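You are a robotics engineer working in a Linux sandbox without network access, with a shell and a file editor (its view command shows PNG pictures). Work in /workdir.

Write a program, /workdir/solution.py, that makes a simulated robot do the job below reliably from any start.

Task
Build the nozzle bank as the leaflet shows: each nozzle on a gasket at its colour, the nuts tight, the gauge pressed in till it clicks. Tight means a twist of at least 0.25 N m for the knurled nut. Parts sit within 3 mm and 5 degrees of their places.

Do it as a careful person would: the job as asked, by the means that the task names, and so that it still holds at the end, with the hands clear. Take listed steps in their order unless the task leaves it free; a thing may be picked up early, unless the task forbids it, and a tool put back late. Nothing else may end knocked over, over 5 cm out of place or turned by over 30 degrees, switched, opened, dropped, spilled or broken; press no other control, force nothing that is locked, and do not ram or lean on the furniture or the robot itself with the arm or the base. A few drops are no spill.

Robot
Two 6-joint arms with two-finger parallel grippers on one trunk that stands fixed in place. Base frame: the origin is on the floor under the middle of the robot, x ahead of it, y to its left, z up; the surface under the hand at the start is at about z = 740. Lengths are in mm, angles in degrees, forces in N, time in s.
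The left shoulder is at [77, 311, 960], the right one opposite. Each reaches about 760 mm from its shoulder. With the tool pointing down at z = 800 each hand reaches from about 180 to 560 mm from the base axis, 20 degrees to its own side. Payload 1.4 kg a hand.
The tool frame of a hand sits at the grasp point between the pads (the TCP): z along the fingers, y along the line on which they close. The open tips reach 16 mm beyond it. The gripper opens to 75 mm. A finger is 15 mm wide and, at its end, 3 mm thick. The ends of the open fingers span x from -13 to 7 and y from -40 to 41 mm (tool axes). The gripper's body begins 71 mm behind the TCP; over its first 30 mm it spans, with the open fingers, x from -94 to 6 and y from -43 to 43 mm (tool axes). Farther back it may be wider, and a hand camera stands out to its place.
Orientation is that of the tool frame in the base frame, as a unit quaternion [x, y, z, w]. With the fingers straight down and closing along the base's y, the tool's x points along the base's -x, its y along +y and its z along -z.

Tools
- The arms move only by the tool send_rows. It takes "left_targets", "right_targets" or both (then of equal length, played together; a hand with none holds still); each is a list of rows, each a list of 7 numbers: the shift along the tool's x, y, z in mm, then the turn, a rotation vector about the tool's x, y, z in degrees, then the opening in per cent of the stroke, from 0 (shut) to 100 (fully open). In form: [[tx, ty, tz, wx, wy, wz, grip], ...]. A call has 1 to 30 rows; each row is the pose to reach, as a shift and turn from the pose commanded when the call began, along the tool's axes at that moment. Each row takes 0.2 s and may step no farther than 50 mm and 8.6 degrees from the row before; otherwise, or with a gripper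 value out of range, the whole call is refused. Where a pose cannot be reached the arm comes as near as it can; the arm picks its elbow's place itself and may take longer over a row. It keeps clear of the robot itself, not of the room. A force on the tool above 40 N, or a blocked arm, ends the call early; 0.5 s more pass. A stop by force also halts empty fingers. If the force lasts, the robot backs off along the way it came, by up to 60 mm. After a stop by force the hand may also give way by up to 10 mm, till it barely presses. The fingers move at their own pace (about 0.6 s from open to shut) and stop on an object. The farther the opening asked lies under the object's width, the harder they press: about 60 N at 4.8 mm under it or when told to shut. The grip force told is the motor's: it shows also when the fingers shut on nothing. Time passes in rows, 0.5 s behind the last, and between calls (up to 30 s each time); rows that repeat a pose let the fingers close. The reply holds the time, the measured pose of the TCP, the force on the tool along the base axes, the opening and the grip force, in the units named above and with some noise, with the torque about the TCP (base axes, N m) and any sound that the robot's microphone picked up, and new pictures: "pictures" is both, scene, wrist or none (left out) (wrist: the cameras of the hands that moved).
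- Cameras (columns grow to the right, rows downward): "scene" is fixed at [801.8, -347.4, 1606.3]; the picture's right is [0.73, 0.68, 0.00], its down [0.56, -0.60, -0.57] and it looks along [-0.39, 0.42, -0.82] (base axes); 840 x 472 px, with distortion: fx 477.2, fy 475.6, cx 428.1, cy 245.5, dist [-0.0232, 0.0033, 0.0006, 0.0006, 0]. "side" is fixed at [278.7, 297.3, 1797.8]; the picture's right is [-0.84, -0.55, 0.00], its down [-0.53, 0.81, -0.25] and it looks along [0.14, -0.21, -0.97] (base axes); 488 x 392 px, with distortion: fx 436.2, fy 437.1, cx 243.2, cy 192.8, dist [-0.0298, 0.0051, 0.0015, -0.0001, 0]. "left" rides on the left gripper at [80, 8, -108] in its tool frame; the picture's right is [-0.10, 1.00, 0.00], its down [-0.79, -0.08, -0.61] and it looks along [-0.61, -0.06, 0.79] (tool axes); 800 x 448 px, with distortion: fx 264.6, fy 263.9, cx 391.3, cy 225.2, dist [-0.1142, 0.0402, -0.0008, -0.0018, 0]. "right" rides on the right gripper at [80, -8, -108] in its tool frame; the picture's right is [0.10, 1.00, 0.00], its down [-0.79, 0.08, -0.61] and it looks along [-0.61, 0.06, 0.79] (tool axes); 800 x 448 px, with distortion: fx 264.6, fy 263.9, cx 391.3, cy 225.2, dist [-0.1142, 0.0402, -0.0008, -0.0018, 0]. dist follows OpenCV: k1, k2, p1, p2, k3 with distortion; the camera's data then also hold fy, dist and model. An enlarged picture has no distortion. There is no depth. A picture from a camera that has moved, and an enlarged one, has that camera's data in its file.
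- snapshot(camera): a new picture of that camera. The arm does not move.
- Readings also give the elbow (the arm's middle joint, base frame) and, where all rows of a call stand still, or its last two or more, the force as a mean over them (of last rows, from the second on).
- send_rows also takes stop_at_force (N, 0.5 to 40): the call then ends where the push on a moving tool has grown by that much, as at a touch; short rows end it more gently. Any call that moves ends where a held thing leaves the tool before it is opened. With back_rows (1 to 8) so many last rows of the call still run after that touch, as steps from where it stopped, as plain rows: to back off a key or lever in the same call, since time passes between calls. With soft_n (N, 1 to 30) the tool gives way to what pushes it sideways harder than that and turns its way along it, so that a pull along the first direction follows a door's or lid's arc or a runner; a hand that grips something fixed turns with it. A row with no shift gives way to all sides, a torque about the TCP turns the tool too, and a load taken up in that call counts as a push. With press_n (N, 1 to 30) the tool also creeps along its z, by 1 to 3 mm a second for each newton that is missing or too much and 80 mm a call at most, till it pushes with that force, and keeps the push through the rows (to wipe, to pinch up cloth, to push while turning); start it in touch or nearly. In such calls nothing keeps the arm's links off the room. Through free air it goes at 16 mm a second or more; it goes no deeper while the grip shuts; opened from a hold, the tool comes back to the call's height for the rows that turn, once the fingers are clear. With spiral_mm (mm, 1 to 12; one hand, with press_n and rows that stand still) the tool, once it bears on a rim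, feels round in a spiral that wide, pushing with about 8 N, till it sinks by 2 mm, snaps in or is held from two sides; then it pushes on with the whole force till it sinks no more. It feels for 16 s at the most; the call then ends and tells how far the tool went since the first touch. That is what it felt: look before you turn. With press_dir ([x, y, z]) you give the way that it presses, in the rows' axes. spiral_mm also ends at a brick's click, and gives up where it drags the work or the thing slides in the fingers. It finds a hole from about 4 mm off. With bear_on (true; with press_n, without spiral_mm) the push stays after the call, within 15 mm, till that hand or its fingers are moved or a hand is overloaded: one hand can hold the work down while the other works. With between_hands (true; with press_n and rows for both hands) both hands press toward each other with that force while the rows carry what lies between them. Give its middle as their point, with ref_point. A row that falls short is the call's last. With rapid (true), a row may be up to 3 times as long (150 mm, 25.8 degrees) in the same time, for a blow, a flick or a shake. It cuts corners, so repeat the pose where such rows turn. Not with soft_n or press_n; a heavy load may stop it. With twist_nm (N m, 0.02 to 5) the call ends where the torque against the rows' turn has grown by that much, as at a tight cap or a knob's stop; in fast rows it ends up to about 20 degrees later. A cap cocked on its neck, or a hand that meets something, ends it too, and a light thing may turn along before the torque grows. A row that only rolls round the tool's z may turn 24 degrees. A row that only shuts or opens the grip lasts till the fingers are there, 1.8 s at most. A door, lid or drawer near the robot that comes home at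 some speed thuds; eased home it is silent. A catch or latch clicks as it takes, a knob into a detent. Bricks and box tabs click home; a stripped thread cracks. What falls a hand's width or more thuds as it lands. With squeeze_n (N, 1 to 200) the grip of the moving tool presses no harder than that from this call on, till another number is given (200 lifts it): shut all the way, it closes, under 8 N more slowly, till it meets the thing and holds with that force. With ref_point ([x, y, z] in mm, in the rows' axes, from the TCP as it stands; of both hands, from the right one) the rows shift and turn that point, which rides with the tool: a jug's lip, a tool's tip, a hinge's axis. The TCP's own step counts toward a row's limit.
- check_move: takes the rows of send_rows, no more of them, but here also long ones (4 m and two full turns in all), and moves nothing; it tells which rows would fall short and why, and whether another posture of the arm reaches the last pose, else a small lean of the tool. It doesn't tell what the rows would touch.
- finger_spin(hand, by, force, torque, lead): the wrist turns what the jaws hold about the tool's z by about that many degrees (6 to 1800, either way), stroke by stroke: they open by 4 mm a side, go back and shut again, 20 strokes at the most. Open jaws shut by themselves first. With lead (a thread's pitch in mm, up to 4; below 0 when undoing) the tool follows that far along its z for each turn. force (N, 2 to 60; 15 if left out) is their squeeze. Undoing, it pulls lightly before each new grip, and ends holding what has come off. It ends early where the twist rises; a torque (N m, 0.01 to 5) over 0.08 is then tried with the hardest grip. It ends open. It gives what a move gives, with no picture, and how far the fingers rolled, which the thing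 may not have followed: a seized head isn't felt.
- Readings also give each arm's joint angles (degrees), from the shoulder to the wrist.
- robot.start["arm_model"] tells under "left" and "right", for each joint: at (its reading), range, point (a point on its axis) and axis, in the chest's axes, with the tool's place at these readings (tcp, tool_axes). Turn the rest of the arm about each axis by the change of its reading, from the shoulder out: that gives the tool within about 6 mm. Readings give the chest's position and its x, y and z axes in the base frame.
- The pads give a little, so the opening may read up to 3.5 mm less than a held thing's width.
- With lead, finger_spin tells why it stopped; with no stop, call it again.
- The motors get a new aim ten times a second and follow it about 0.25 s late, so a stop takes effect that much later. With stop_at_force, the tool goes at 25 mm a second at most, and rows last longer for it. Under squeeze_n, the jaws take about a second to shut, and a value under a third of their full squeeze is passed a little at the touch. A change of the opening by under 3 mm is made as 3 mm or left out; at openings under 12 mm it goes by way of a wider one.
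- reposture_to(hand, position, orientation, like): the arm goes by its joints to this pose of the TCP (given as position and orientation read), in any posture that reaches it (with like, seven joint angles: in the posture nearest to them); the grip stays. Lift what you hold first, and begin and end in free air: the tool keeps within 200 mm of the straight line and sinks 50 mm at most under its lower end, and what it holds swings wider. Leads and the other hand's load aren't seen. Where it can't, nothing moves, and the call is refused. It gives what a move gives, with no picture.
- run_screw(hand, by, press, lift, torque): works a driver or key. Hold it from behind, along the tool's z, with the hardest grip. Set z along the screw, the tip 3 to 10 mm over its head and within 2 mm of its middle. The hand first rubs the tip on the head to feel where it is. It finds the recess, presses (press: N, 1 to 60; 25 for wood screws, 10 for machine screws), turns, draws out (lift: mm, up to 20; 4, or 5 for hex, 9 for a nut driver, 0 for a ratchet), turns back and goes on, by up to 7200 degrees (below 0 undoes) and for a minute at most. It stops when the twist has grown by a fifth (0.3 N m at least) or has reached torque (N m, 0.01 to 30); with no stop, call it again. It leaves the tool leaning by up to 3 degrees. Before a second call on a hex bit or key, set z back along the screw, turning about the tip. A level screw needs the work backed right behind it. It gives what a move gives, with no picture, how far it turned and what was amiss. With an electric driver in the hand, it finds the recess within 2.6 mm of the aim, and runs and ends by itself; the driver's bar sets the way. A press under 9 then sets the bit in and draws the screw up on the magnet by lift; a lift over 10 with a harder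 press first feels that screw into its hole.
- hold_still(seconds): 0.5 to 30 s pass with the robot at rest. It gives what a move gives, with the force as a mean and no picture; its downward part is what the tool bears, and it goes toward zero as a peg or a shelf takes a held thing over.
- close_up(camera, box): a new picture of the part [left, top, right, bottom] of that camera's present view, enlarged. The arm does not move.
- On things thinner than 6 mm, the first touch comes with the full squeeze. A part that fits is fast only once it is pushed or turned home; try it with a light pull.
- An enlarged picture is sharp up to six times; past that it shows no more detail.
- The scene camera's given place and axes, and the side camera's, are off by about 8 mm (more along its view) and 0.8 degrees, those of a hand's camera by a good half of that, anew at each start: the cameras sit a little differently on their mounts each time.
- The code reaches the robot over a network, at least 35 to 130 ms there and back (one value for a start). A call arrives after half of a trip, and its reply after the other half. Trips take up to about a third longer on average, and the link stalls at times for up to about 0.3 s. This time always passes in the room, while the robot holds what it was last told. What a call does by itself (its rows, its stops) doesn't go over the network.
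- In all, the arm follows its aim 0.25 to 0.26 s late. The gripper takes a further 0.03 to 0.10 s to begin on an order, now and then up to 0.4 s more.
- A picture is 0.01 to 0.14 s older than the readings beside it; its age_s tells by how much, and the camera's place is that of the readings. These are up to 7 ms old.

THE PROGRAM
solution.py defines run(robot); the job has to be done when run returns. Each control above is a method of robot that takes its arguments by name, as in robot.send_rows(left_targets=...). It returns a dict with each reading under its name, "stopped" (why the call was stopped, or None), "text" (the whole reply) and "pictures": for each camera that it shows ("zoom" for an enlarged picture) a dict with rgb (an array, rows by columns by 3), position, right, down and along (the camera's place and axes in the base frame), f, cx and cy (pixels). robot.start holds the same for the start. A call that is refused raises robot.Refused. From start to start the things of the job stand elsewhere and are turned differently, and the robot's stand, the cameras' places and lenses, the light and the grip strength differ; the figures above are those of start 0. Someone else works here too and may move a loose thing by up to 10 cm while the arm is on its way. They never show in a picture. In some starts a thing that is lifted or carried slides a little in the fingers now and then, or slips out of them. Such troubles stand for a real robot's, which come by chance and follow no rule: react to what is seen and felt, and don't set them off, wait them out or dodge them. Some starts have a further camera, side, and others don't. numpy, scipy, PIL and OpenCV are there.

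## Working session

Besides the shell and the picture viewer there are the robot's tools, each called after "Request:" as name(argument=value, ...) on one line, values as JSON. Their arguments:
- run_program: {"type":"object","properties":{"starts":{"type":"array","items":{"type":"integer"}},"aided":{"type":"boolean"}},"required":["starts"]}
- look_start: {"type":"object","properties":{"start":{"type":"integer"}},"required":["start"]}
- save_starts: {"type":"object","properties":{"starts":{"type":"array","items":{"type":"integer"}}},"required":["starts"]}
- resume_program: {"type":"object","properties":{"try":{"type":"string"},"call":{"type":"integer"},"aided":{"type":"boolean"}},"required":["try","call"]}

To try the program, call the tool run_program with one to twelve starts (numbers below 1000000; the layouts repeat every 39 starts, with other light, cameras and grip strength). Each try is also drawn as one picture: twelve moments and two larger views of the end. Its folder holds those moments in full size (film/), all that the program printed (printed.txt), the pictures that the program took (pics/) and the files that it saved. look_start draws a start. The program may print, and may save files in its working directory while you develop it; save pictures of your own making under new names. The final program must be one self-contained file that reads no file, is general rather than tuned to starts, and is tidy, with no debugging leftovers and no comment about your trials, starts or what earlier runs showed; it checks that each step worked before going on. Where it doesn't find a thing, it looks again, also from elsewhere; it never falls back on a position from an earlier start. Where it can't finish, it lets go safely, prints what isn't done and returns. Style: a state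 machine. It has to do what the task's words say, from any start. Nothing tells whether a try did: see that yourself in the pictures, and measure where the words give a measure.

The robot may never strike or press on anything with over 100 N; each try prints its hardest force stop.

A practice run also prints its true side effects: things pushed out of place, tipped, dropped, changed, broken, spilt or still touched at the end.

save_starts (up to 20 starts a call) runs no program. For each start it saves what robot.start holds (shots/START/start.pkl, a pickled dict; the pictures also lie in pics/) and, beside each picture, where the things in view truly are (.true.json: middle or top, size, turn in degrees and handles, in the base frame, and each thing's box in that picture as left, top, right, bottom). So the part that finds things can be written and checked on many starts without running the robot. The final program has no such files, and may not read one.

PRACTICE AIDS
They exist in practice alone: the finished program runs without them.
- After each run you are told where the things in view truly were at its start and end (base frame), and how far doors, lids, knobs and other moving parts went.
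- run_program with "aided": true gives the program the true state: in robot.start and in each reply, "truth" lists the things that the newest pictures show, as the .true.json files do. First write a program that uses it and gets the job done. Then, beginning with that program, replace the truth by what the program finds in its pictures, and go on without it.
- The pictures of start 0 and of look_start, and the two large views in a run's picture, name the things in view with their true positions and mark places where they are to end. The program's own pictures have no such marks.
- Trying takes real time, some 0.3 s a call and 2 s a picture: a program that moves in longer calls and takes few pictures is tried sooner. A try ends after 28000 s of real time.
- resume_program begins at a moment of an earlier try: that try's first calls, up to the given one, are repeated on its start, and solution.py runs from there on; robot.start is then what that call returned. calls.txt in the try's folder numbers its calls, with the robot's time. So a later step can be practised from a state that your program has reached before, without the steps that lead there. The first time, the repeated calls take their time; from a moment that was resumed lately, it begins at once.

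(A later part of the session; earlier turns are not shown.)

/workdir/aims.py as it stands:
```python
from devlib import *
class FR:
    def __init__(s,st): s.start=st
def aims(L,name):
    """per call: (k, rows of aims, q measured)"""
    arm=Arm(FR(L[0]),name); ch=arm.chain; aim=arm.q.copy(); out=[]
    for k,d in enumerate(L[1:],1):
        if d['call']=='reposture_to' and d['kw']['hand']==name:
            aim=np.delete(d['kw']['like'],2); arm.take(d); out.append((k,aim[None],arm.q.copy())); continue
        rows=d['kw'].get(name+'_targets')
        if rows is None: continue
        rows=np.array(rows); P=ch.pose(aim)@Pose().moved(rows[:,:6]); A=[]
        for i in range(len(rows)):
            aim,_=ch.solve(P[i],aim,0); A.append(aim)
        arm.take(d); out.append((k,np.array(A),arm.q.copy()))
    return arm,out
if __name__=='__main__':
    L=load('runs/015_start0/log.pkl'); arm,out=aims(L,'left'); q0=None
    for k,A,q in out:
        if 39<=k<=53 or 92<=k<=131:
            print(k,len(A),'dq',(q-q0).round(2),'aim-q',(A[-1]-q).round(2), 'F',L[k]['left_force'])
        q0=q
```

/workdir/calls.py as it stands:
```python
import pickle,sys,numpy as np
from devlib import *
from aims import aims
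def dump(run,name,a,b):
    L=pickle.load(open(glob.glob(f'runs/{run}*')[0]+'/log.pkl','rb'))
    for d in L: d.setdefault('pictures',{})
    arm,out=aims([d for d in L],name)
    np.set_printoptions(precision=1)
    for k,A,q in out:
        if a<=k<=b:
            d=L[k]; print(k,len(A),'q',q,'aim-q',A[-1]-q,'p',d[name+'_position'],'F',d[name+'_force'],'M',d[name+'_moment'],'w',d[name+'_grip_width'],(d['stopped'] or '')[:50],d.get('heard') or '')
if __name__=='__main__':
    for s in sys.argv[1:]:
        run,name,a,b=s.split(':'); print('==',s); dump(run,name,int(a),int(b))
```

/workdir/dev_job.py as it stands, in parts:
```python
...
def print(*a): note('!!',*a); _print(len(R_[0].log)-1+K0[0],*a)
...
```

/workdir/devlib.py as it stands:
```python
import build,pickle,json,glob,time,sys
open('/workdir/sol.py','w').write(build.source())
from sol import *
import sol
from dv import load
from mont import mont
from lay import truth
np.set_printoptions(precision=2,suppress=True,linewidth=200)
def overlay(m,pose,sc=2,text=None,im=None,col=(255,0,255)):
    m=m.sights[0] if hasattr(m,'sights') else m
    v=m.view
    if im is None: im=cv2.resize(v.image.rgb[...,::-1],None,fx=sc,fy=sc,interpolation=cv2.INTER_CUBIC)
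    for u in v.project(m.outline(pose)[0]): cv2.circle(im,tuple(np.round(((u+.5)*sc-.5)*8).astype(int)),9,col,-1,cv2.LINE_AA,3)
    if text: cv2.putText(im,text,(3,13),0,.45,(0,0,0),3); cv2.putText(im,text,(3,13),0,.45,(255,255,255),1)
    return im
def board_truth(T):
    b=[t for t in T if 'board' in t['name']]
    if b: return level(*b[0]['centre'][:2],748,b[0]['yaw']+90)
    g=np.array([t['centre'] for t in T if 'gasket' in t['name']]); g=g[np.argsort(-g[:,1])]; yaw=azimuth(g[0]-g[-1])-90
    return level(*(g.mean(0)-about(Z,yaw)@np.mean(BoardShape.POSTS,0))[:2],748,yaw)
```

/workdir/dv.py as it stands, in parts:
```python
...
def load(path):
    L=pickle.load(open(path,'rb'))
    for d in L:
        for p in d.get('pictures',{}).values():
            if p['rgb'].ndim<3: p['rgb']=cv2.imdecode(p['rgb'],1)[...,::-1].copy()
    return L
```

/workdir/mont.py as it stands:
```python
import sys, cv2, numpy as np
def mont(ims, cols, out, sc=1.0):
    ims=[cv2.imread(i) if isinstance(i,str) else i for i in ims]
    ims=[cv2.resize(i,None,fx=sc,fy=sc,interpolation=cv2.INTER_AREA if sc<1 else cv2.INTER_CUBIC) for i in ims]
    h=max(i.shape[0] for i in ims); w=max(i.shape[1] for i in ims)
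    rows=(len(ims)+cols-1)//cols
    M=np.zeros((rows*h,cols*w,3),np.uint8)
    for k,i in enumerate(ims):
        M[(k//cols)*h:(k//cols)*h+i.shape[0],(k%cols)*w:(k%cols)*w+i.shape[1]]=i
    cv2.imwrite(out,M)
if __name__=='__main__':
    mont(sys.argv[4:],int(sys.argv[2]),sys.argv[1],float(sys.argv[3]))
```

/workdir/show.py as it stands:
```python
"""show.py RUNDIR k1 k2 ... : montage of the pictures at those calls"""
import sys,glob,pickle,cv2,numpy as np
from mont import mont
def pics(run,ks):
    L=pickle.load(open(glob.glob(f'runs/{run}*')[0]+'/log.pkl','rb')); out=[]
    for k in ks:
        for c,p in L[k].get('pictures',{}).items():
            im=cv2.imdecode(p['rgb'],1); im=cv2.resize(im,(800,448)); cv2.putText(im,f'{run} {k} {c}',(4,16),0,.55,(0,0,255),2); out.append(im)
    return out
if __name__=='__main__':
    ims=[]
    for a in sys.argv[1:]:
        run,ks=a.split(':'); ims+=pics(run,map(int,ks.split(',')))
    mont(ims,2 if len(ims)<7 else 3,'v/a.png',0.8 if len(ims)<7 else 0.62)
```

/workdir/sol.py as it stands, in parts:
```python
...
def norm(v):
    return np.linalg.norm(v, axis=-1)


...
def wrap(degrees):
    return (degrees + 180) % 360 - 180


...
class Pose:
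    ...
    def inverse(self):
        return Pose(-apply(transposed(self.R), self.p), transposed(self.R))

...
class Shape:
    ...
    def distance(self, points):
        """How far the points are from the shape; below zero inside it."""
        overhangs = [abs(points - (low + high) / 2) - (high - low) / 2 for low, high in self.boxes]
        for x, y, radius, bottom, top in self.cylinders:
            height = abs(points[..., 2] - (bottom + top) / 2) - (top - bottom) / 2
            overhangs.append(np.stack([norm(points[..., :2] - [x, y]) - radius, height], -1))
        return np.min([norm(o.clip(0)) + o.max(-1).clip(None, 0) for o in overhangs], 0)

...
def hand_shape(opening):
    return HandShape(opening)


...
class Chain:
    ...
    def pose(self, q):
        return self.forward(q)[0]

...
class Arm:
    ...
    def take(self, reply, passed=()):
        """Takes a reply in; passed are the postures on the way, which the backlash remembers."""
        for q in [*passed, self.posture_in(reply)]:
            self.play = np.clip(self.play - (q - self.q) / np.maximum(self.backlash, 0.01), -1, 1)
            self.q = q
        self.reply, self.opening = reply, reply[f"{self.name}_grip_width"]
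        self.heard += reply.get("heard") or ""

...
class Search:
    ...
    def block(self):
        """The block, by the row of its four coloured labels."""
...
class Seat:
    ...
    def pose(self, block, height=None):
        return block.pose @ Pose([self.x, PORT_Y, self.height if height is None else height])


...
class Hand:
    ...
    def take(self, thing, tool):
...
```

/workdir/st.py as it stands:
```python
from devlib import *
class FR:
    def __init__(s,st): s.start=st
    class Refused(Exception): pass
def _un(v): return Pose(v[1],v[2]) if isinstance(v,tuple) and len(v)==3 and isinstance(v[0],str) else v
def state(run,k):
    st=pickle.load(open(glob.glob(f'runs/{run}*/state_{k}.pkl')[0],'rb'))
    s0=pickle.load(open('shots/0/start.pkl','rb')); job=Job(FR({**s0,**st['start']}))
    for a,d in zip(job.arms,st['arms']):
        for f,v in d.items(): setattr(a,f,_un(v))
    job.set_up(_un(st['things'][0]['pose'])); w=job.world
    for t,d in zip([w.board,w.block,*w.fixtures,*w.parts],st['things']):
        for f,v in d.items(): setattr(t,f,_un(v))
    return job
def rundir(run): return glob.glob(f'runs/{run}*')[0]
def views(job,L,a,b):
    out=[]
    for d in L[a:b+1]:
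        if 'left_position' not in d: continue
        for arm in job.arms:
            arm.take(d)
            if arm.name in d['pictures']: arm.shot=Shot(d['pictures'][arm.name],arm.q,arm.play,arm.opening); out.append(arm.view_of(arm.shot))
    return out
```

```bash
cd /workdir && python3 calls.py 020_start3:left:505:570 | cut -c1-210; python3 calls.py 020_start10:left:836:853 | cut -c1-250
```

```text
== 020_start3:left:505:570
505 6 q [ 20.2  16.5 128.7  39.6  88.5  98.6] aim-q [-0.  -0.1  0.7  0.   1.  -0.1] p [297.5, 161.8, 807.3] F [-0.4, 0.3, 1.5] M [-0.02, 0.1, -0.03] w 53.3  
506 3 q [ 20.   16.5 128.8  39.1  88.4  98.6] aim-q [ 0.1 -0.1  0.6  0.5  1.1 -0.1] p [298.7, 161.9, 806.8] F [0.3, 0.5, 3.7] M [0.05, 0.02, 0.03] w 40.7  
507 5 q [ 20.2  19.3 125.   40.3  88.5  79. ] aim-q [ 0.2  0.4  0.2  0.4  0.9 -1. ] p [298.4, 162.0, 807.7] F [-2.2, 1.7, 3.8] M [0.12, 0.17, 0.08] w 40.7  
508 8 q [ 22.8  24.5 117.3  43.3  88.5  41.4] aim-q [ 0.2  0.2  0.3  0.   1.  -0.8] p [299.7, 163.1, 809.3] F [-2.9, 1.8, 1.4] M [-0.13, -0.08, 0.07] w 40.7  
509 8 q [ 27.6  26.9 113.5  44.9  88.7   6.2] aim-q [ 0.3  0.2  0.2  0.2  0.9 -0.9] p [300.8, 164.8, 809.7] F [-3.9, 2.0, 2.1] M [0.03, -0.09, 0.02] w 40.7  
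510 8 q [ 32.8  26.2 114.7  44.6  89.  -28.7] aim-q [ 0.3 -1.3  1.1 -0.4  0.7 -0.7] p [302.3, 165.7, 808.9] F [3.3, -1.0, 0.5] M [0.04, -0.19, 0.05] w 40.7  
511 8 q [ 36.7  22.4 120.6  42.3  89.3 -64.9] aim-q [ 0.3 -1.5  1.2  0.   0.6 -0.6] p [303.1, 166.2, 806.6] F [3.5, -2.3, -0.1] M [0.05, -0.07, 0.08] w 40.7  
512 8 q [  37.1   16.7  128.9   39.1   89.4 -104.3] aim-q [-0.2 -1.4  1.   0.8  0.8 -0.5] p [303.7, 167.2, 803.6] F [3.8, -3.5, -1.3] M [0.17, 0.2, 0.09] w 40.7  
513 3 q [  37.1   16.7  128.9   39.2   89.4 -104.2] aim-q [-0.2 -1.4  1.1  0.8  0.8 -0.5] p [303.4, 167.4, 803.6] F [1.5, -1.7, 0.4] M [-0.04, -0.02, -0.01] w 53.8  
514 30 q [ 20.4  20.7 121.3  43.3  88.3  66.6] aim-q [-0.5 -1.8  1.1 -0.2  0.5  0.2] p [299.3, 162.5, 814.5] F [4.0, -1.4, -2.0] M [-0.05, 0.05, -0.05] w 53.8  
515 8 q [ 20.1  16.9 128.5  39.4  88.3  98.3] aim-q [-0.3 -0.3  0.9 -0.1  0.7 -0. ] p [298.1, 161.3, 806.3] F [1.1, 0.6, 1.4] M [0.01, 0.08, -0.01] w 53.8  
516 3 q [ 20.   17.1 128.7  38.9  88.3  98.5] aim-q [-0.2 -0.5  0.8  0.4  0.7 -0.2] p [298.8, 161.7, 804.6] F [-0.3, 0.7, 2.5] M [0.0, -0.05, -0.04] w 40.3  
517 5 q [ 20.2  19.8 124.9  40.   88.5  78.9] aim-q [ 0.2  0.4  0.1  0.5  1.1 -1. ] p [298.6, 161.7, 805.4] F [-3.3, 3.2, 4.0] M [-0.07, -0.08, 0.12] w 40.3  
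518 8 q [ 22.9  24.7 117.6  42.8  88.6  41.4] aim-q [ 0.2  0.4  0.1  0.3  1.1 -0.8] p [299.3, 163.0, 807.0] F [-4.8, 2.7, 3.8] M [0.03, -0.17, 0.09] w 40.3  
519 8 q [ 27.7  27.4 113.5  44.7  89.    6.2] aim-q [ 0.3  0.1  0.4 -0.1  0.9 -0.8] p [300.4, 165.0, 807.4] F [-3.5, 4.7, 2.8] M [-0.26, -0.04, 0.14] w 40.1  
520 8 q [ 32.9  26.5 115.   44.   89.2 -28.7] aim-q [ 0.3 -1.4  1.2 -0.4  0.7 -0.7] p [302.1, 166.0, 806.2] F [3.9, -0.7, -1.3] M [0.04, 0.05, 0.09] w 40.1  
521 8 q [ 36.7  22.5 121.1  41.5  89.5 -65. ] aim-q [ 0.3 -1.5  1.2  0.1  0.6 -0.6] p [303.2, 166.5, 804.1] F [4.2, -1.0, 0.5] M [-0.11, 0.08, 0.06] w 40.1  
522 8 q [  37.    17.   129.3   38.3   89.4 -104.6] aim-q [-0.2 -1.5  1.2  0.8  0.7 -0.4] p [304.0, 167.3, 801.1] F [0.0, -2.7, -0.4] M [0.08, 0.05, 0.1] w 40.1  
523 3 q [  37.1   16.9  129.7   38.3   89.5 -104.5] aim-q [-0.3 -1.4  0.8  0.8  0.6 -0.5] p [301.9, 168.6, 800.5] F [1.9, -2.1, -0.4] M [0.02, -0.02, 0.01] w 54.2  
524 30 q [ 20.4  20.9 121.5  43.   88.4  66.8] aim-q [-0.5 -1.8  1.  -0.2  0.5 -0. ] p [298.9, 163.0, 813.1] F [4.0, -0.7, -2.1] M [-0.07, 0.01, -0.06] w 54.2  
525 8 q [ 20.   17.1 128.8  39.1  88.3  98. ] aim-q [-0.2 -0.4  0.8 -0.1  0.7  0.3] p [297.1, 162.2, 804.5] F [1.0, 0.5, 2.1] M [0.01, 0.03, -0.02] w 54.2  
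526 3 q [ 20.   17.2 129.1  38.2  88.4  98.5] aim-q [-0.1 -0.5  0.5  0.8  0.6 -0.2] p [298.9, 162.2, 802.7] F [0.4, -0.4, 1.7] M [0.06, -0.06, 0.05] w 40.3  
527 5 q [ 20.2  19.9 125.3  39.4  88.4  79. ] aim-q [ 0.2  0.4  0.1  0.4  1.  -1.2] p [298.5, 161.8, 803.9] F [-3.6, 2.6, 4.2] M [-0.14, -0.09, 0.08] w 40.3  
528 8 q [ 22.8  25.1 117.5  42.6  88.5  41.3] aim-q [ 0.3  0.1  0.4 -0.   1.1 -0.8] p [299.6, 163.1, 805.3] F [-3.0, 2.0, 3.9] M [-0.13, -0.11, 0.11] w 40.3  
529 8 q [ 27.7  27.5 113.7  44.2  88.8   6.1] aim-q [ 0.3  0.1  0.3  0.1  0.9 -0.8] p [300.7, 164.7, 805.8] F [-3.5, 3.3, 3.2] M [-0.11, -0.03, 0.09] w 40.3  
530 8 q [ 32.1  26.6 115.   43.6  88.5 -26.6] aim-q [ 1.  -1.2  1.2 -0.3  1.3 -2.9] p [302.4, 166.0, 805.3] F [4.5, 0.2, 1.3] M [-0.44, -0.23, 0.46] w 40.3  
531 3 q [ 32.8  26.3 115.   43.6  88.8 -28.9] aim-q [ 0.3 -0.9  1.1 -0.3  0.9 -0.6] p [303.2, 164.5, 806.6] F [2.1, -1.7, -0.2] M [0.03, 0.08, 0.06] w 53.3  
532 26 q [ 20.1  17.1 128.8  38.9  88.5  98.1] aim-q [-0.  -0.3  0.9 -0.   0.6  0.1] p [297.9, 162.0, 804.2] F [1.0, -0.6, 1.4] M [0.05, 0.06, -0.01] w 53.3  
533 3 q [ 20.1  17.5 128.8  38.6  88.4  98.3] aim-q [-0.  -0.6  0.9  0.3  0.7 -0.1] p [298.5, 161.8, 802.6] F [-0.6, 0.5, 2.5] M [0.03, 0.04, 0.01] w 40.1  
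534 5 q [ 20.2  20.2 124.9  39.8  88.6  78.6] aim-q [ 0.2  0.4  0.2  0.4  1.1 -0.8] p [298.7, 162.3, 803.6] F [-2.5, 2.7, 3.7] M [-0.02, 0.06, 0.08] w 40.1  
535 8 q [ 22.8  25.1 117.5  42.6  88.6  41.3] aim-q [ 0.4  0.3  0.2  0.1  1.3 -0.7] p [299.5, 163.5, 805.3] F [-4.0, 2.4, 3.3] M [-0.04, 0.04, 0.07] w 40.1  
536 8 q [ 27.8  27.6 113.5  44.3  89.    6.1] aim-q [ 0.3  0.1  0.5 -0.1  0.9 -0.8] p [300.9, 164.7, 806.0] F [-3.5, 2.2, 3.2] M [-0.16, -0.09, 0.11] w 39.9  
537 8 q [ 32.5  26.2 115.6  43.   88.7 -28.3] aim-q [ 0.7 -1.   0.8  0.   1.3 -1.2] p [302.2, 165.6, 804.9] F [3.8, 0.2, -0.5] M [-0.25, -0.17, 0.11] w 39.9  
538 8 q [ 36.7  22.7 121.2  41.1  89.4 -65. ] aim-q [ 0.3 -1.4  1.4 -0.   0.6 -0.7] p [303.3, 165.9, 802.8] F [3.0, -2.2, 0.6] M [-0.07, -0.01, 0.08] w 39.9  
539 8 q [  36.9   17.2  129.2   38.3   88.8 -104.1] aim-q [-0.1 -1.5  1.5  0.3  1.1 -0.9] p [303.2, 166.7, 800.1] F [3.9, -3.1, 0.0] M [-0.29, -0.01, 0.09] w 39.9  
540 3 q [  37.    17.2  129.5   38.2   89.  -104.3] aim-q [-0.2 -1.5  1.2  0.4  0.9 -0.8] p [302.1, 167.6, 799.5] F [1.9, -1.7, -0.2] M [0.0, 0.02, 0.11] w 54.0  
541 30 q [ 20.5  21.  121.8  42.4  88.5  66.6] aim-q [-0.5 -1.7  0.9  0.1  0.5  0.2] p [299.0, 162.9, 811.1] F [3.8, -2.5, -1.5] M [-0.01, 0.02, -0.06] w 54.0  
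542 8 q [ 20.1  17.4 128.9  38.5  88.5  98.4] aim-q [-0.2 -0.3  0.9  0.1  0.6 -0.2] p [298.6, 162.0, 802.7] F [0.0, 1.0, 2.2] M [0.06, 0.12, -0.04] w 54.0  
543 3 q [ 20.   17.6 129.   38.2  88.4  98.5] aim-q [-0.1 -0.5  0.8  0.4  0.7 -0.3] p [298.7, 162.4, 801.5] F [-0.6, 0.4, 3.0] M [0.01, -0.03, -0.02] w 40.5  
544 5 q [ 20.   20.4 124.9  39.8  88.6  79.6] aim-q [ 0.4  0.2  0.4  0.1  1.1 -1.7] p [298.7, 162.8, 802.4] F [-7.7, 2.7, 3.8] M [0.06, -0.52, 0.34] w 40.5  
545 3 q [ 20.3  20.5 124.8  39.   88.5  79. ] aim-q [ 0.1  0.1  0.5  0.9  1.3 -1.1] p [301.1, 160.0, 802.1] F [-3.5, 0.0, 3.3] M [0.15, -0.07, 0.1] w 53.5  
546 7 q [ 20.2  17.3 128.9  38.7  88.3  98.4] aim-q [-0.1 -0.3  0.8 -0.   0.6 -0.2] p [297.2, 161.3, 803.1] F [0.4, 0.9, 2.6] M [-0.01, 0.09, -0.03] w 53.5  
547 3 q [ 20.2  17.5 128.9  38.3  88.3  98.6] aim-q [-0.1 -0.5  0.9  0.4  0.6 -0.4] p [298.4, 160.9, 802.1] F [-1.1, 0.6, 2.2] M [-0.05, -0.15, 0.07] w 40.5  
548 5 q [ 20.2  20.2 125.   39.6  88.4  78.7] aim-q [ 0.2  0.4  0.2  0.4  1.2 -0.7] p [298.3, 161.5, 803.2] F [-4.6, 2.1, 5.1] M [0.16, 0.02, 0.06] w 40.5  
549 8 q [ 22.9  24.9 117.9  42.2  88.7  41.8] aim-q [ 0.3  0.6 -0.1  0.4  1.1 -1.1] p [299.2, 163.1, 804.9] F [-3.0, 1.9, 2.7] M [0.12, 0.11, 0.08] w 40.5  
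550 8 q [ 27.7  27.6 113.8  44.1  88.9   6.1] aim-q [ 0.3  0.2  0.3  0.   1.  -0.6] p [300.3, 165.0, 805.3] F [-3.7, 3.8, 1.8] M [-0.15, -0.09, 0.08] w 40.5  
551 8 q [ 31.7  26.5 115.2  43.1  88.5 -23.4] aim-q [ 1.5 -1.2  1.2  0.   1.4 -5.9] p [301.9, 166.2, 804.6] F [5.0, 0.4, 0.2] M [-0.49, 0.19, 1.05] w 40.5  
552 3 q [ 32.8  26.3 115.   43.2  89.4 -28.4] aim-q [ 0.4 -0.9  1.4 -0.1  0.5 -0.9] p [305.5, 164.7, 806.5] F [2.6, 0.0, -0.3] M [0.01, 0.02, 0.08] w 53.5  
553 26 q [ 20.1  17.4 128.8  38.6  88.4  98.3] aim-q [-0.1 -0.4  0.9  0.1  0.7 -0.1] p [298.1, 161.7, 802.7] F [-0.2, 0.0, 1.9] M [0.04, 0.05, -0.02] w 53.5  
554 3 q [ 20.1  17.6 128.9  38.3  88.5  98.4] aim-q [-0.  -0.5  0.9  0.3  0.6 -0.2] p [298.6, 161.8, 801.8] F [-0.2, 1.9, 3.1] M [-0.13, -0.37, 0.04] w 40.5  
555 5 q [ 20.2  20.3 124.9  39.6  88.6  78.4] aim-q [ 0.3  0.3  0.3  0.4  1.1 -0.6] p [298.8, 162.3, 803.0] F [-3.0, 2.4, 3.4] M [0.1, -0.01, 0.06] w 40.5  
556 8 q [ 22.9  25.1 117.6  42.3  88.8  41.5] aim-q [ 0.3  0.3  0.2  0.3  1.  -0.9] p [300.0, 163.5, 804.5] F [-1.0, 3.0, 0.6] M [0.16, 0.24, 0.14] w 40.5  
557 8 q [ 27.7  27.7 113.7  44.1  89.    6.2] aim-q [ 0.4  0.1  0.4  0.   0.9 -0.8] p [301.1, 164.8, 805.0] F [-4.0, 2.5, 1.4] M [-0.29, -0.08, 0.07] w 40.5  
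558 8 q [ 31.6  26.8 114.9  43.3  88.4 -23. ] aim-q [ 1.6 -1.4  1.5 -0.2  1.5 -6.4] p [302.3, 165.7, 804.3] F [3.7, 0.1, 0.8] M [-0.56, 0.0, 1.17] w 40.3  
559 3 q [ 31.6  26.5 114.8  43.2  89.4 -24.1] aim-q [ 1.6 -1.1  1.6 -0.1  0.5 -5.3] p [306.0, 167.7, 806.0] F [5.9, 2.0, 2.2] M [-0.79, 0.51, 1.1] w 52.9  
560 27 q [ 20.   17.3 129.   38.6  88.3  98.3] aim-q [-0.2 -0.3  0.8  0.1  0.8 -0.1] p [297.5, 162.0, 802.8] F [0.6, 0.4, 0.6] M [0.04, -0.03, -0.05] w 53.5  
561 3 q [ 20.   17.5 129.   38.2  88.4  98.5] aim-q [-0.2 -0.5  0.8  0.5  0.7 -0.3] p [298.6, 162.1, 801.6] F [0.3, 0.4, 2.4] M [0.01, -0.16, 0.06] w 40.1  
562 5 q [ 20.   20.2 125.   39.7  88.6  79.6] aim-q [ 0.4  0.4  0.3  0.2  1.1 -1.7] p [299.0, 162.6, 803.1] F [-1.9, 2.4, 3.1] M [0.03, 0.36, 0.19] w 39.9  
563 8 q [ 22.3  25.  117.7  42.5  88.8  44.9] aim-q [ 0.8  0.5  0.1  0.   1.  -4.3] p [301.0, 163.8, 805.0] F [-2.7, 2.9, 1.8] M [0.21, 0.2, 0.53] w 40.1  
564 3 q [ 23.   26.2 117.3  42.6  88.8  41.5] aim-q [ 0.1 -0.7  0.6 -0.1  1.  -0.9] p [298.1, 163.5, 801.1] F [-2.7, 0.9, 0.8] M [-0.04, -0.01, 0.03] w 53.1  
565 14 q [ 20.1  17.3 128.9  38.5  88.4  98.2] aim-q [-0.1 -0.2  0.8  0.2  0.7 -0. ] p [298.2, 161.5, 803.2] F [0.9, 0.0, 2.4] M [0.01, 0.06, -0.03] w 53.1  
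566 3 q [ 20.2  17.3 128.9  38.4  88.4  98.2] aim-q [-0.1 -0.3  0.8  0.3  0.7 -0. ] p [298.6, 161.3, 803.0] F [0.6, 0.3, 3.4] M [0.01, -0.01, -0.04] w 40.3  
567 5 q [ 20.1  20.2 125.   40.1  88.5  81.2] aim-q [ 0.3  0.2  0.2  0.1  1.1 -3.5] p [298.7, 161.7, 803.4] F [-3.1, 2.6, 2.2] M [0.06, 0.0, 0.44] w 40.5  
568 3 q [ 20.4  20.2 125.   40.1  88.6  79.1] aim-q [ 0.   0.3  0.2  0.1  0.9 -1.4] p [296.7, 161.8, 803.5] F [-4.0, 2.4, 2.2] M [-0.04, 0.06, 0.09] w 53.5  
569 9 q [ 20.2  14.  120.9  50.1  88.5  79. ] aim-q [-0.1 -1.4 -0.4  1.1  0.8 -0.2] p [297.3, 162.1, 848.3] F [0.4, 0.1, -2.5] M [-0.05, -0.03, -0.03] w 53.5  
570 1 q [ 20.2  14.  120.9  50.1  88.5  79. ] aim-q [-0.1 -1.4 -0.3  1.1  0.8 -0.2] p [297.4, 162.1, 848.4] F [0.1, 0.2, -2.4] M [-0.04, -0.05, -0.03] w 53.5  
== 020_start10:left:836:853
836 3 q [ 45.4  32.9 103.8  42.4  89.5 105.3] aim-q [ 0.1  0.7 -0.1  0.2  0.   0.2] p [303.1, -8.6, 805.0] F [1.6, -0.1, 3.1] M [-0.1, -0.11, 0.04] w 40.1  
837 5 q [45.3 36.  98.6 45.  89.6 85.3] aim-q [ 0.2  1.4 -0.5  0.4  0.3 -0.7] p [302.1, -8.3, 804.4] F [-3.8, 5.6, 3.0] M [-0.35, -0.21, 0.07] w 40.1  
838 8 q [46.9 41.5 89.  49.3 89.5 47.1] aim-q [ 0.5  1.3 -0.5  0.2  0.6 -0.7] p [302.1, -8.3, 803.9] F [-1.2, 2.9, 2.5] M [-0.03, -0.01, 0.11] w 40.1  
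839 8 q [50.6 44.4 83.9 51.5 89.9 10.9] aim-q [ 0.4  1.5 -0.9  0.5  0.2 -0.8] p [302.2, -8.2, 803.7] F [-2.5, 4.9, 2.3] M [-0.12, 0.08, 0.07] w 40.1  
840 8 q [ 54.6  43.7  85.1  51.   90.1 -25.3] aim-q [ 0.4 -0.1  0.6 -0.4  0.1 -0.6] p [302.4, -8.8, 804.0] F [4.8, -4.4, 2.3] M [-0.02, 0.05, 0.06] w 40.1  
841 8 q [ 57.8  39.6  92.5  47.7  90.6 -61.8] aim-q [ 0.3 -0.4  0.9 -0.1 -0.4 -1. ] p [302.3, -8.8, 803.8] F [3.2, -4.4, 1.1] M [-0.15, -0.1, 0.08] w 40.1  
842 8 q [ 58.1  33.9 102.5  43.   90.4 -99.9] aim-q [-0.2 -0.4  0.9  0.6 -0.3 -2.3] p [304.0, -7.6, 803.6] F [2.1, -5.3, 1.3] M [0.04, -0.08, 0.36] w 40.1  
843 3 q [ 58.2  33.9 102.4  43.   90.5 -99.8] aim-q [-0.3 -0.5  1.   0.6 -0.4 -2.4] p [303.6, -8.0, 803.6] F [1.1, -0.5, 0.4] M [0.01, 0.0, -0.03] w 54.1  
844 30 q [45.1 36.1 97.  46.5 89.4 79.4] aim-q [-0.3 -0.8 -0.1  0.   0.1  0.6] p [302.5, -7.5, 810.1] F [4.1, -5.0, -1.0] M [0.09, 0.02, -0.08] w 54.1  
845 7 q [ 45.3  32.6 103.6  43.   89.5 104.9] aim-q [ 0.2  1.   0.2 -0.5  0.   0.5] p [302.4, -7.9, 807.0] F [0.4, 0.8, 1.6] M [0.05, 0.06, -0.05] w 54.1  
846 3 q [ 45.3  32.7 103.9  42.4  89.5 105.1] aim-q [ 0.2  0.9 -0.1  0.1  0.1  0.4] p [302.8, -8.3, 805.4] F [-1.3, 2.6, 2.7] M [-0.11, -0.16, 0.0] w 40.6  
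847 5 q [45.1 35.9 98.7 45.3 89.7 86.9] aim-q [ 0.3  1.4 -0.4  0.1  0.2 -2.5] p [303.1, -7.6, 804.4] F [-4.3, 2.7, 2.9] M [0.01, -0.04, 0.35] w 40.0  
848 3 q [45.2 36.  98.6 45.1 89.8 85.5] aim-q [ 0.2  1.3 -0.3  0.3  0.1 -1. ] p [302.9, -7.5, 804.0] F [-2.9, 3.3, 1.6] M [0.07, 0.01, 0.07] w 54.0  
849 7 q [ 45.2  32.9 103.8  42.5  89.6 104.9] aim-q [ 0.3  0.8  0.1 -0.2 -0.   0.4] p [303.8, -7.4, 804.8] F [0.1, 1.1, 1.0] M [0.1, 0.02, -0.05] w 54.0  
850 3 q [ 45.2  32.9 103.8  42.5  89.6 105. ] aim-q [ 0.2  0.8  0.1 -0.2 -0.   0.4] p [303.6, -7.5, 804.7] F [0.7, -0.4, 2.1] M [0.07, 0.0, 0.03] w 40.3  
851 5 q [45.1 36.2 98.4 45.4 90.  86.5] aim-q [ 0.2  1.4 -0.3  0.1  0.1 -2.1] p [303.9, -7.3, 803.8] F [-1.7, -0.8, 1.5] M [0.04, 0.02, 0.43] w 40.0  
852 3 q [45.  36.1 98.4 45.4 90.  86.6] aim-q [ 0.3  1.5 -0.3  0.1  0.1 -2.2] p [304.8, -7.2, 804.5] F [0.6, 0.7, -0.6] M [0.02, 0.03, 0.03] w 54.0  
853 9 q [45.2 34.2 98.9 47.6 90.  86.7] aim-q [ 0.2  0.3 -3.4  3.5  0.1 -2.2] p [298.9, -2.5, 814.6] F [0.6, 0.6, -2.7] M [-0.06, -0.08, -0.04] w 54.1  
```

```bash
cd /workdir && python3 - <<'E'
import pickle,glob
L=pickle.load(open('runs/020_start3/log.pkl','rb'))
last={}
for k,d in enumerate(L):
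    if k>430 and d.get('truth'):
        for t in d['truth']:
            if 'block' in t['name'] or 'manifold' in t['name'] or 'gauge' in t['name']:
                v=(tuple(round(x) for x in t['centre']),round(t.get('yaw',0)))
                if last.get(t['name'])!=v: print(k,t['name'],v); last[t['name']]=v
print(L[852-852+0].keys())
L=pickle.load(open('runs/020_start10/log.pkl','rb'))
print(L[852]['text'][:900])
L=pickle.load(open('runs/020_start20/log.pkl','rb'))
for t in L[0]['truth']: print(t['name'],t['centre'],t.get('yaw'))
E
```

```text
431 manifold block ((304, 112, 770), 91)
431 vacuum gauge ((299, -124, 759), 111)
559 manifold block ((303, 112, 771), 91)
560 manifold block ((304, 112, 770), 91)
704 vacuum gauge ((299, -124, 780), 111)
705 vacuum gauge ((299, -40, 828), 110)
708 vacuum gauge ((302, -39, 816), 110)
709 vacuum gauge ((303, -39, 814), 109)
710 vacuum gauge ((301, -39, 815), 110)
711 vacuum gauge ((302, -39, 813), 110)
712 vacuum gauge ((300, -38, 799), 110)
713 vacuum gauge ((300, -38, 798), 110)
714 vacuum gauge ((300, -38, 797), 110)
715 vacuum gauge ((301, -38, 797), 110)
747 manifold block ((303, 112, 770), 90)
747 vacuum gauge ((300, -38, 797), 110)
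748 manifold block ((309, 113, 770), 93)
748 vacuum gauge ((313, -37, 797), 178)
749 vacuum gauge ((313, -37, 797), -180)
750 vacuum gauge ((313, -37, 797), -179)
751 vacuum gauge ((313, -37, 797), -178)
752 manifold block ((310, 114, 771), 93)
752 vacuum gauge ((315, -37, 799), -177)
753 manifold block ((310, 113, 770), 93)
753 vacuum gauge ((314, -37, 797), -177)
754 manifold block ((344, 334, 774), -177)
754 vacuum gauge ((494, 337, 805), -75)
755 manifold block ((344, 334, 774), -178)
756 vacuum gauge ((494, 335, 805), -75)
757 vacuum gauge ((493, 335, 806), -75)
dict_keys(['stopped', 'text', 'time_s', 'left_position', 'left_orientation', 'left_force', 'left_moment', 'left_grip_width', 'left_finger_force', 'left_joint angles', 'left_elbow', 'right_position', 'right_orientation', 'right_force', 'right_moment', 'right_grip_width', 'right_finger_force', 'right_joint angles', 'right_elbow', 'chest position', 'chest axes', 'truth', 'arm_model', 'pictures', 'call', 'kw', 'keep'])
time_s: 2003.2
left_position: [304.8, -7.2, 804.5]
left_orientation: [-0.355, 0.935, -0.001, 0.0]
left_force: [0.6, 0.7, -0.6]
left_mean force: [-0.06, -0.16, 0.17]
left_moment: [0.02, 0.03, 0.03]
left_grip_width: 54.0
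left_finger_force: 0.0
left_joint angles: [45.0, 36.1, 0.0, 98.4, 45.4, 90.0, 86.7]
left_elbow: [184.1, 176.1, 1172.9]
left hand out of reach, approached as far as the arm can: row 1 (row 1: the arm can't take that pose from this posture; short by 0.0 mm and 3.0 degrees)
right_position: [272.4, -457.6, 984.4]
right_orientation: [0.291, 0.957, -0.002, 0.006]
right_force: [-0.3, -0.2, -0.2]
right_mean force: [-0.03, -0.1, -0.14]
right_moment: [0.04, 0.01, 0.0]
right_grip_width: 53.6
right_finger_force: 0.0
right_joint angles: [-36.2, 7.3, 0.0, 95.7, 76.3, 89.9, -2.3]
right_elbow: [103.2, -330.9, 1221.9]
left joints allow a turn about the tool's z of: [210.0, -30.0]
chest pos
manifold block [687.0, 23.0, 778.0] 88.0
white gasket [504.0, 225.0, 759.0] -90.0
yellow nozzle [559.0, 251.0, 769.0] 155.0
white gasket [504.0, 163.0, 759.0] -90.0
blue nozzle [433.0, 339.0, 752.0] 81.0
white gasket [504.0, 4.0, 759.0] -90.0
green nozzle [379.0, 230.0, 761.0] 155.0
white gasket [504.0, -58.0, 759.0] -90.0
red nozzle [564.0, 362.0, 769.0] -90.0
knurled nut [475.0, -205.0, 758.0] 48.0
knurled nut [517.0, -311.0, 756.0] -36.0
knurled nut [624.0, -186.0, 758.0] -91.0
knurled nut [658.0, -284.0, 758.0] 174.0
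vacuum gauge [443.0, -117.0, 759.0] -17.0
gas meter [290.0, -735.0, 940.0] 180.0
dust cap [225.0, -750.0, 1075.0] -180.0
```

```bash
cd /workdir && cat > t22.py <<'E'
from st import *
import sys
run,k,name,a,b=sys.argv[1],int(sys.argv[2]),sys.argv[3],int(sys.argv[4]),int(sys.argv[5])
j=state(run,k); w=j.world; L=pickle.load(open(rundir(run)+'/log.pkl','rb'))
arm=[x for x in j.arms if x.name==name][0]
for n in range(k+1,b+1):
    d=L[n]
    if name+'_position' not in d: continue
    arm.take(d)
    if n<a: continue
    t=arm.tool; h=hand_shape(round(arm.opening)); out=[]
    for p in w.parts:
        if p.port:
            dist=h.distance(t.inverse()(p.pose(p.shape.hull))); 
            if dist.min()<12 and norm((p.middle-t.p)[:2])>20: out.append((p.name,p.port,round(float(dist.min()),1),t.inverse()(p.pose(p.shape.hull))[dist.argmin()].round().tolist()))
    print(n,'yaw rel',round(float(wrap(t.yaw-w.block.pose.yaw))),'tilt',round(float(180-t.tilt),1),w.block.pose.inverse()(t.p).round(1),d[name+'_moment'][2],arm.opening,out)
E
python3 t22.py 020_start3 500 left 526 560; python3 t22.py 020_start3 439 left 476 483
```

```text
526 yaw rel 169 tilt 0.5 [58.1  2.9 65.5] 0.05 40.3 [('red nozzle', 'red', 10.6, [-62.0, 23.0, -29.0])]
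527 yaw rel 150 tilt 0.6 [58.2  2.6 65.4] 0.08 40.3 [('red nozzle', 'red', 6.3, [-49.0, 38.0, -30.0])]
528 yaw rel 110 tilt 0.3 [58.2  1.5 64.6] 0.11 40.3 []
529 yaw rel 70 tilt 0.3 [57.3  1.4 64.3] 0.09 40.3 []
530 yaw rel 32 tilt 0.8 [57.2  0.7 64.5] 0.46 40.3 [('blue nozzle', 'blue', 4.0, [-47.0, -40.0, -29.0]), ('nut', 'blue', 11.9, [-37.0, -34.0, -3.0])]
531 yaw rel 29 tilt 0.9 [55.1  0.5 65.9] 0.06 53.3 [('blue nozzle', 'blue', 4.5, [-47.0, -37.0, -28.0])]
532 yaw rel 169 tilt 0.2 [58.   3.8 66.8] -0.01 53.3 []
533 yaw rel 169 tilt 0.2 [57.9  3.2 65.2] 0.01 40.1 [('red nozzle', 'red', 10.6, [-63.0, 23.0, -29.0])]
534 yaw rel 149 tilt 0.3 [58.   2.7 65.1] 0.08 40.1 [('red nozzle', 'red', 6.3, [-49.0, 38.0, -30.0])]
535 yaw rel 110 tilt 0.3 [58.6  1.6 64.6] 0.07 40.1 []
536 yaw rel 69 tilt 0.3 [57.3  1.2 64.5] 0.11 39.9 []
537 yaw rel 30 tilt 1.0 [56.7  1.1 64.3] 0.11 39.9 [('blue nozzle', 'blue', 5.2, [-48.0, -38.0, -29.0])]
538 yaw rel -11 tilt 0.5 [55.4  1.7 64. ] 0.08 39.9 [('blue nozzle', 'blue', 10.0, [-62.0, 18.0, -30.0])]
539 yaw rel -50 tilt 0.9 [57.   1.8 64.1] 0.09 39.9 [('blue nozzle', 'blue', 3.1, [-45.0, 42.0, -30.0]), ('nut', 'blue', 10.4, [-33.0, 36.0, -3.0])]
540 yaw rel -50 tilt 0.8 [57.5  3.2 63.3] 0.11 54.0 [('blue nozzle', 'blue', -0.6, [-40.0, 45.0, -31.0]), ('nut', 'blue', 7.2, [-31.0, 39.0, -4.0])]
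541 yaw rel 137 tilt 0.2 [58.4  2.6 71.6] -0.06 54.0 [('red nozzle', 'red', 5.0, [-41.0, 43.0, -23.0])]
542 yaw rel 169 tilt 0.3 [58.   3.2 65.4] -0.04 54.0 [('red nozzle', 'red', 11.5, [-62.0, 23.0, -29.0])]
543 yaw rel 169 tilt 0.2 [58.5  3.  64.1] -0.02 40.5 [('red nozzle', 'red', 9.5, [-62.0, 23.0, -31.0])]
544 yaw rel 150 tilt 0.1 [58.5  2.6 63.8] 0.34 40.5 [('red nozzle', 'red', 6.5, [-49.0, 37.0, -31.0])]
545 yaw rel 150 tilt 0.8 [56.9 -0.3 63.6] 0.1 53.5 [('red nozzle', 'red', 6.0, [-49.0, 41.0, -31.0])]
546 yaw rel 169 tilt 0.1 [58.   4.1 65.7] -0.03 53.5 []
547 yaw rel 169 tilt 0.3 [57.6  3.  64.8] 0.07 40.5 [('red nozzle', 'red', 10.0, [-63.0, 23.0, -30.0])]
548 yaw rel 149 tilt 0.3 [57.8  2.8 64.6] 0.06 40.5 [('red nozzle', 'red', 6.6, [-50.0, 38.0, -30.0])]
549 yaw rel 110 tilt 0.6 [58.   1.9 64.4] 0.08 40.5 []
550 yaw rel 70 tilt 0.2 [57.6  1.8 63.8] 0.08 40.5 []
551 yaw rel 36 tilt 1.0 [57.6  1.1 63.9] 1.05 40.5 [('blue nozzle', 'blue', 3.7, [-47.0, -38.0, -30.0]), ('nut', 'blue', 11.3, [-35.0, -36.0, -3.0])]
552 yaw rel 30 tilt 1.2 [55.2 -1.8 66. ] 0.08 53.5 [('blue nozzle', 'blue', 3.3, [-46.0, -39.0, -28.0]), ('nut', 'blue', 11.3, [-35.0, -38.0, -2.0])]
553 yaw rel 169 tilt 0.2 [57.7  3.6 65.3] -0.02 53.5 [('red nozzle', 'red', 11.6, [-63.0, 23.0, -29.0])]
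554 yaw rel 169 tilt 0.2 [57.7  3.2 64.5] 0.04 40.5 [('red nozzle', 'red', 9.8, [-63.0, 23.0, -30.0])]
555 yaw rel 149 tilt 0.4 [57.8  2.7 64.4] 0.06 40.5 [('red nozzle', 'red', 6.2, [-49.0, 38.0, -30.0])]
556 yaw rel 110 tilt 0.5 [58.4  1.1 63.9] 0.14 40.5 []
557 yaw rel 70 tilt 0.3 [57.4  1.  63.5] 0.07 40.5 []
558 yaw rel 36 tilt 1.0 [57.1  0.7 63.5] 1.17 40.3 [('blue nozzle', 'blue', 2.8, [-46.0, -39.0, -30.0]), ('nut', 'blue', 10.8, [-35.0, -36.0, -4.0])]
559 yaw rel 35 tilt 1.2 [58.6 -2.7 65.4] 1.1 52.9 [('blue nozzle', 'blue', 1.6, [-44.0, -45.0, -29.0]), ('nut', 'blue', 10.7, [-35.0, -39.0, -2.0])]
560 yaw rel 169 tilt 0.1 [58.1  4.2 65.4] -0.05 53.5 [('red nozzle', 'red', 11.8, [-62.0, 22.0, -29.0])]
476 yaw rel -171 tilt 0.4 [125.    3.3  64.4] -0.02 40.5 []
477 yaw rel 170 tilt 0.7 [125.    3.5  63.8] 0.09 40.5 []
478 yaw rel 127 tilt 0.5 [126.6   2.5  63.1] 0.07 40.5 []
479 yaw rel 86 tilt 0.2 [126.1   2.6  63. ] 0.11 40.5 []
480 yaw rel 44 tilt 0.2 [125.    1.8  62.5] 0.07 40.5 [('green nozzle', 'green', 0.6, [-41.0, -40.0, -32.0]), ('nut', 'green', 8.8, [-32.0, -34.0, -4.0])]
481 yaw rel 1 tilt 0.3 [124.    2.3  62.4] 0.1 40.5 [('green nozzle', 'green', 10.7, [-65.0, -14.0, -32.0])]
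482 yaw rel -40 tilt 0.7 [124.9   2.2  63. ] 0.06 40.3 [('green nozzle', 'green', 1.2, [-44.0, 37.0, -31.0]), ('nut', 'green', 10.3, [-33.0, 35.0, -3.0])]
483 yaw rel -40 tilt 0.5 [127.4   6.1  64.1] 0.03 53.1 [('green nozzle', 'green', 0.4, [-43.0, 46.0, -31.0]), ('nut', 'green', 10.0, [-33.0, 39.0, -2.0])]
```

```bash
cd /workdir && python3 calls.py 020_start3:right:55:73 | cut -c1-250; python3 - <<'E'
import pickle
for run,ks,names in (('020_start10',range(0,530),('nut',)),('020_start10',range(40,60),('block',)),('020_start3',range(40,66),('block',))):
    L=pickle.load(open(f'runs/{run}/log.pkl','rb')); last=None
    for k in ks:
        d=L[k]
        if d.get('truth'):
            v=sorted((tuple(round(x) for x in t['centre']),round(t.get('yaw',0))) for t in d['truth'] if any(n in t['name'] for n in names))
            if names==('nut',):
                if k in (0,470,500,514,515,516,517,520,521,522,523,524,525): print(run,k,v)
            elif v!=last: print(run,k,v); last=v
E
```

```text
== 020_start3:right:55:73
55 5 q [ 29.9  41.4  90.7  12.6  74.1 -16.2] aim-q [ 0.3  0.9 -0.5 -0.7  0.7  0.4] p [493.3, -12.2, 820.0] F [-3.9, -3.0, 0.4] M [-0.03, 0.01, 0.07] w 45.6  
56 5 q [ 30.2  44.1  88.7  12.   74.2 -15.9] aim-q [ 0.4  1.  -0.5 -1.1  0.9  0.5] p [497.9, -5.7, 808.8] F [-5.0, -3.5, 1.3] M [-0.03, 0.07, 0.07] w 45.6  
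57 3 q [ 30.4  44.2  88.5  12.1  74.5 -15.8] aim-q [ 0.3  0.9 -0.3 -1.2  0.6  0.4] p [498.0, -4.6, 809.1] F [-5.8, -4.8, 2.1] M [0.22, -0.09, 0.18] w 31.3  
58 16 q [ 30.2  43.8  86.9  17.9  75.4 -15.7] aim-q [  0.2  -9.   -5.4 -10.3  -3.8   0.1] p [490.1, -14.7, 810.8] F [-1.8, -0.5, -4.3] M [-0.08, -0.09, -0.08] w 31.1 stopped in row 16 (right hand): the arm was blocke 
59 12 q [ 30.2  43.9  87.   17.8  75.3 -15.6] aim-q [  0.2  -8.5  -5.8 -10.4  -3.7   0.1] p [490.0, -14.4, 810.5] F [-1.1, -0.6, -1.9] M [-0.14, -0.15, -0.06] w 31.3  
60 3 q [ 30.2  43.9  86.8  17.5  75.1 -15.6] aim-q [  0.2  -8.5  -5.6 -10.1  -3.5   0.1] p [491.1, -12.3, 811.9] F [-1.3, 0.2, -1.6] M [-0.14, 0.12, -0.02] w 45.1  
61 9 q [ 28.5  34.9  90.7  19.4  73.1 -17. ] aim-q [ -0.4  -9.8  -0.6 -10.5  -4.1  -0. ] p [487.9, -26.5, 864.7] F [7.3, 5.2, -2.7] M [0.04, -0.13, -0.11] w 45.1  
62 1 q [ 28.5  34.9  90.7  19.4  73.1 -17. ] aim-q [ -0.4  -9.8  -0.6 -10.5  -4.1  -0. ] p [487.9, -26.5, 864.4] F [5.4, 2.7, -1.0] M [0.0, -0.08, -0.05] w 45.1  
63 9 q [ 28.5  34.5  90.9  19.6  73.1 -17. ] aim-q [ -0.5  -9.7  -0.8 -10.4  -4.1  -0.1] p [486.7, -27.4, 866.1] F [4.5, 2.1, -1.3] M [0.01, -0.08, -0.08] w 45.1  
64 1 q [ 28.6  34.6  90.9  19.6  73.2 -16.9] aim-q [-0.1  0.  -0.2  0.1 -0.1 -0. ] p [486.4, -26.6, 865.6] F [-3.7, -0.7, -1.0] M [0.01, -0.05, 0.01] w 45.1  
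65 5 q [32.  41.1 80.2 33.5 83.4 -8. ] aim-q [ 0.2  0.9 -0.9  1.   0.6  0.7] p [474.7, -25.8, 847.6] F [-4.5, -2.9, -0.2] M [0.07, -0.06, 0.08] w 45.1  
66 1 q [32.  41.1 80.1 33.5 83.4 -8. ] aim-q [ 0.2  0.9 -0.8  0.9  0.6  0.6] p [474.7, -25.7, 847.7] F [-4.4, -3.1, -0.9] M [0.06, -0.07, 0.08] w 45.1  
67 6 q [32.2 45.9 78.2 30.6 83.4 -7.4] aim-q [ 0.3  1.  -0.8 -0.7  0.5  0.5] p [483.4, -17.1, 820.6] F [-4.9, -3.9, 1.1] M [-0.01, 0.12, 0.04] w 45.1  
68 5 q [32.4 48.4 76.7 29.5 83.4 -7.4] aim-q [ 0.4  1.  -0.6 -0.8  0.7  0.4] p [488.5, -12.3, 808.0] F [-3.4, -2.8, 2.9] M [-0.1, 0.14, -0.01] w 45.1  
69 3 q [32.4 48.4 76.6 29.3 83.3 -7.3] aim-q [ 0.3  1.  -0.5 -0.6  0.8  0.3] p [489.0, -11.2, 808.8] F [-4.6, -5.2, 1.3] M [0.3, 0.03, 0.2] w 31.5  
70 15 q [32.2 47.5 73.4 34.  83.3 -7.3] aim-q [ 0.1 -7.7 -4.1 -5.4 -1.3  0.2] p [490.7, -12.4, 828.1] F [1.0, 0.7, -19.2] M [-0.03, 0.02, 0.03] w 31.5  
71 12 q [31.9 45.2 68.  41.7 83.2 -7.4] aim-q [ 0.1 -7.7 -4.2 -5.4 -1.1  0.2] p [492.5, -13.7, 869.2] F [1.8, 0.7, -19.1] M [-0.04, -0.04, 0.02] w 31.5  
72 1 q [31.9 45.2 67.9 41.7 83.2 -7.4] aim-q [ 0.  -7.7 -4.1 -5.4 -1.1  0.2] p [492.6, -13.6, 869.5] F [1.1, 1.3, -19.6] M [-0.1, 0.04, -0.01] w 31.5  
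73 23 q [58.7 28.8 92.1 31.4 91.8 14. ] aim-q [ 0.2 -6.7 -3.  -6.8  0.4  0.7] p [295.6, 97.9, 884.5] F [3.9, 6.5, -17.0] M [-0.07, 0.04, 0.06] w 31.5  
020_start10 0 [((287, -224, 750), -147), ((292, -308, 750), -65), ((514, -257, 758), 72), ((523, -180, 758), 106)]
020_start10 470 [((287, -224, 750), -147), ((292, -308, 750), -65), ((514, -257, 758), 72), ((523, -180, 758), 106)]
020_start10 500 [((287, -224, 750), -147), ((292, -308, 750), -65), ((308, 206, 798), 144), ((562, -218, 758), 73)]
020_start10 514 [((292, -308, 750), -65), ((307, 136, 798), 160), ((308, 206, 798), 144), ((562, -218, 758), 73)]
020_start10 515 [((292, -308, 750), -65), ((307, 136, 798), 160), ((308, 206, 798), 144), ((562, -218, 758), 73)]
020_start10 516 [((292, -308, 750), -65), ((307, 136, 798), 160), ((308, 206, 798), 144), ((562, -218, 758), 73)]
020_start10 517 [((292, -308, 750), -65), ((307, 136, 798), 160), ((308, 206, 798), 144), ((562, -218, 758), 73)]
020_start10 520 [((292, -308, 750), -65), ((307, 136, 798), 160), ((308, 206, 798), 144), ((562, -218, 758), 73)]
020_start10 521 [((292, -308, 750), -65), ((307, 136, 798), 160), ((308, 206, 798), 144), ((562, -218, 758), 73)]
020_start10 522 [((292, -308, 750), -65), ((307, 136, 798), 160), ((308, 206, 798), 144), ((562, -218, 758), 73)]
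020_start10 523 [((292, -308, 750), -65), ((307, 136, 798), 160), ((308, 206, 798), 144), ((562, -218, 758), 73)]
020_start10 524 [((292, -308, 750), -65), ((307, 136, 798), 160), ((308, 206, 798), 144), ((562, -218, 758), 73)]
020_start10 525 [((292, -308, 750), -65), ((307, 136, 798), 160), ((308, 206, 798), 144), ((562, -218, 758), 73)]
020_start10 40 [((572, 49, 778), 87)]
020_start10 48 [((524, 71, 778), 77)]
020_start3 40 [((568, -30, 778), 90)]
020_start3 46 [((568, -29, 778), 90)]
020_start3 47 [((510, 15, 778), 86)]
020_start3 49 [((511, 15, 778), 86)]
020_start3 58 [((500, 6, 778), 87)]
```

```bash
cd /workdir && python3 show.py 020_start20:8,10,14,28,30,34 && cat dv.py | head -20
```

```text
import pickle, cv2, numpy as np
from scipy.spatial.transform import Rotation as Rot
np.set_printoptions(precision=2,suppress=True,linewidth=200)
def load(path):
    L=pickle.load(open(path,'rb'))
    for d in L:
        for p in d.get('pictures',{}).values():
            if p['rgb'].ndim<3: p['rgb']=cv2.imdecode(p['rgb'],1)[...,::-1].copy()
    return L
```

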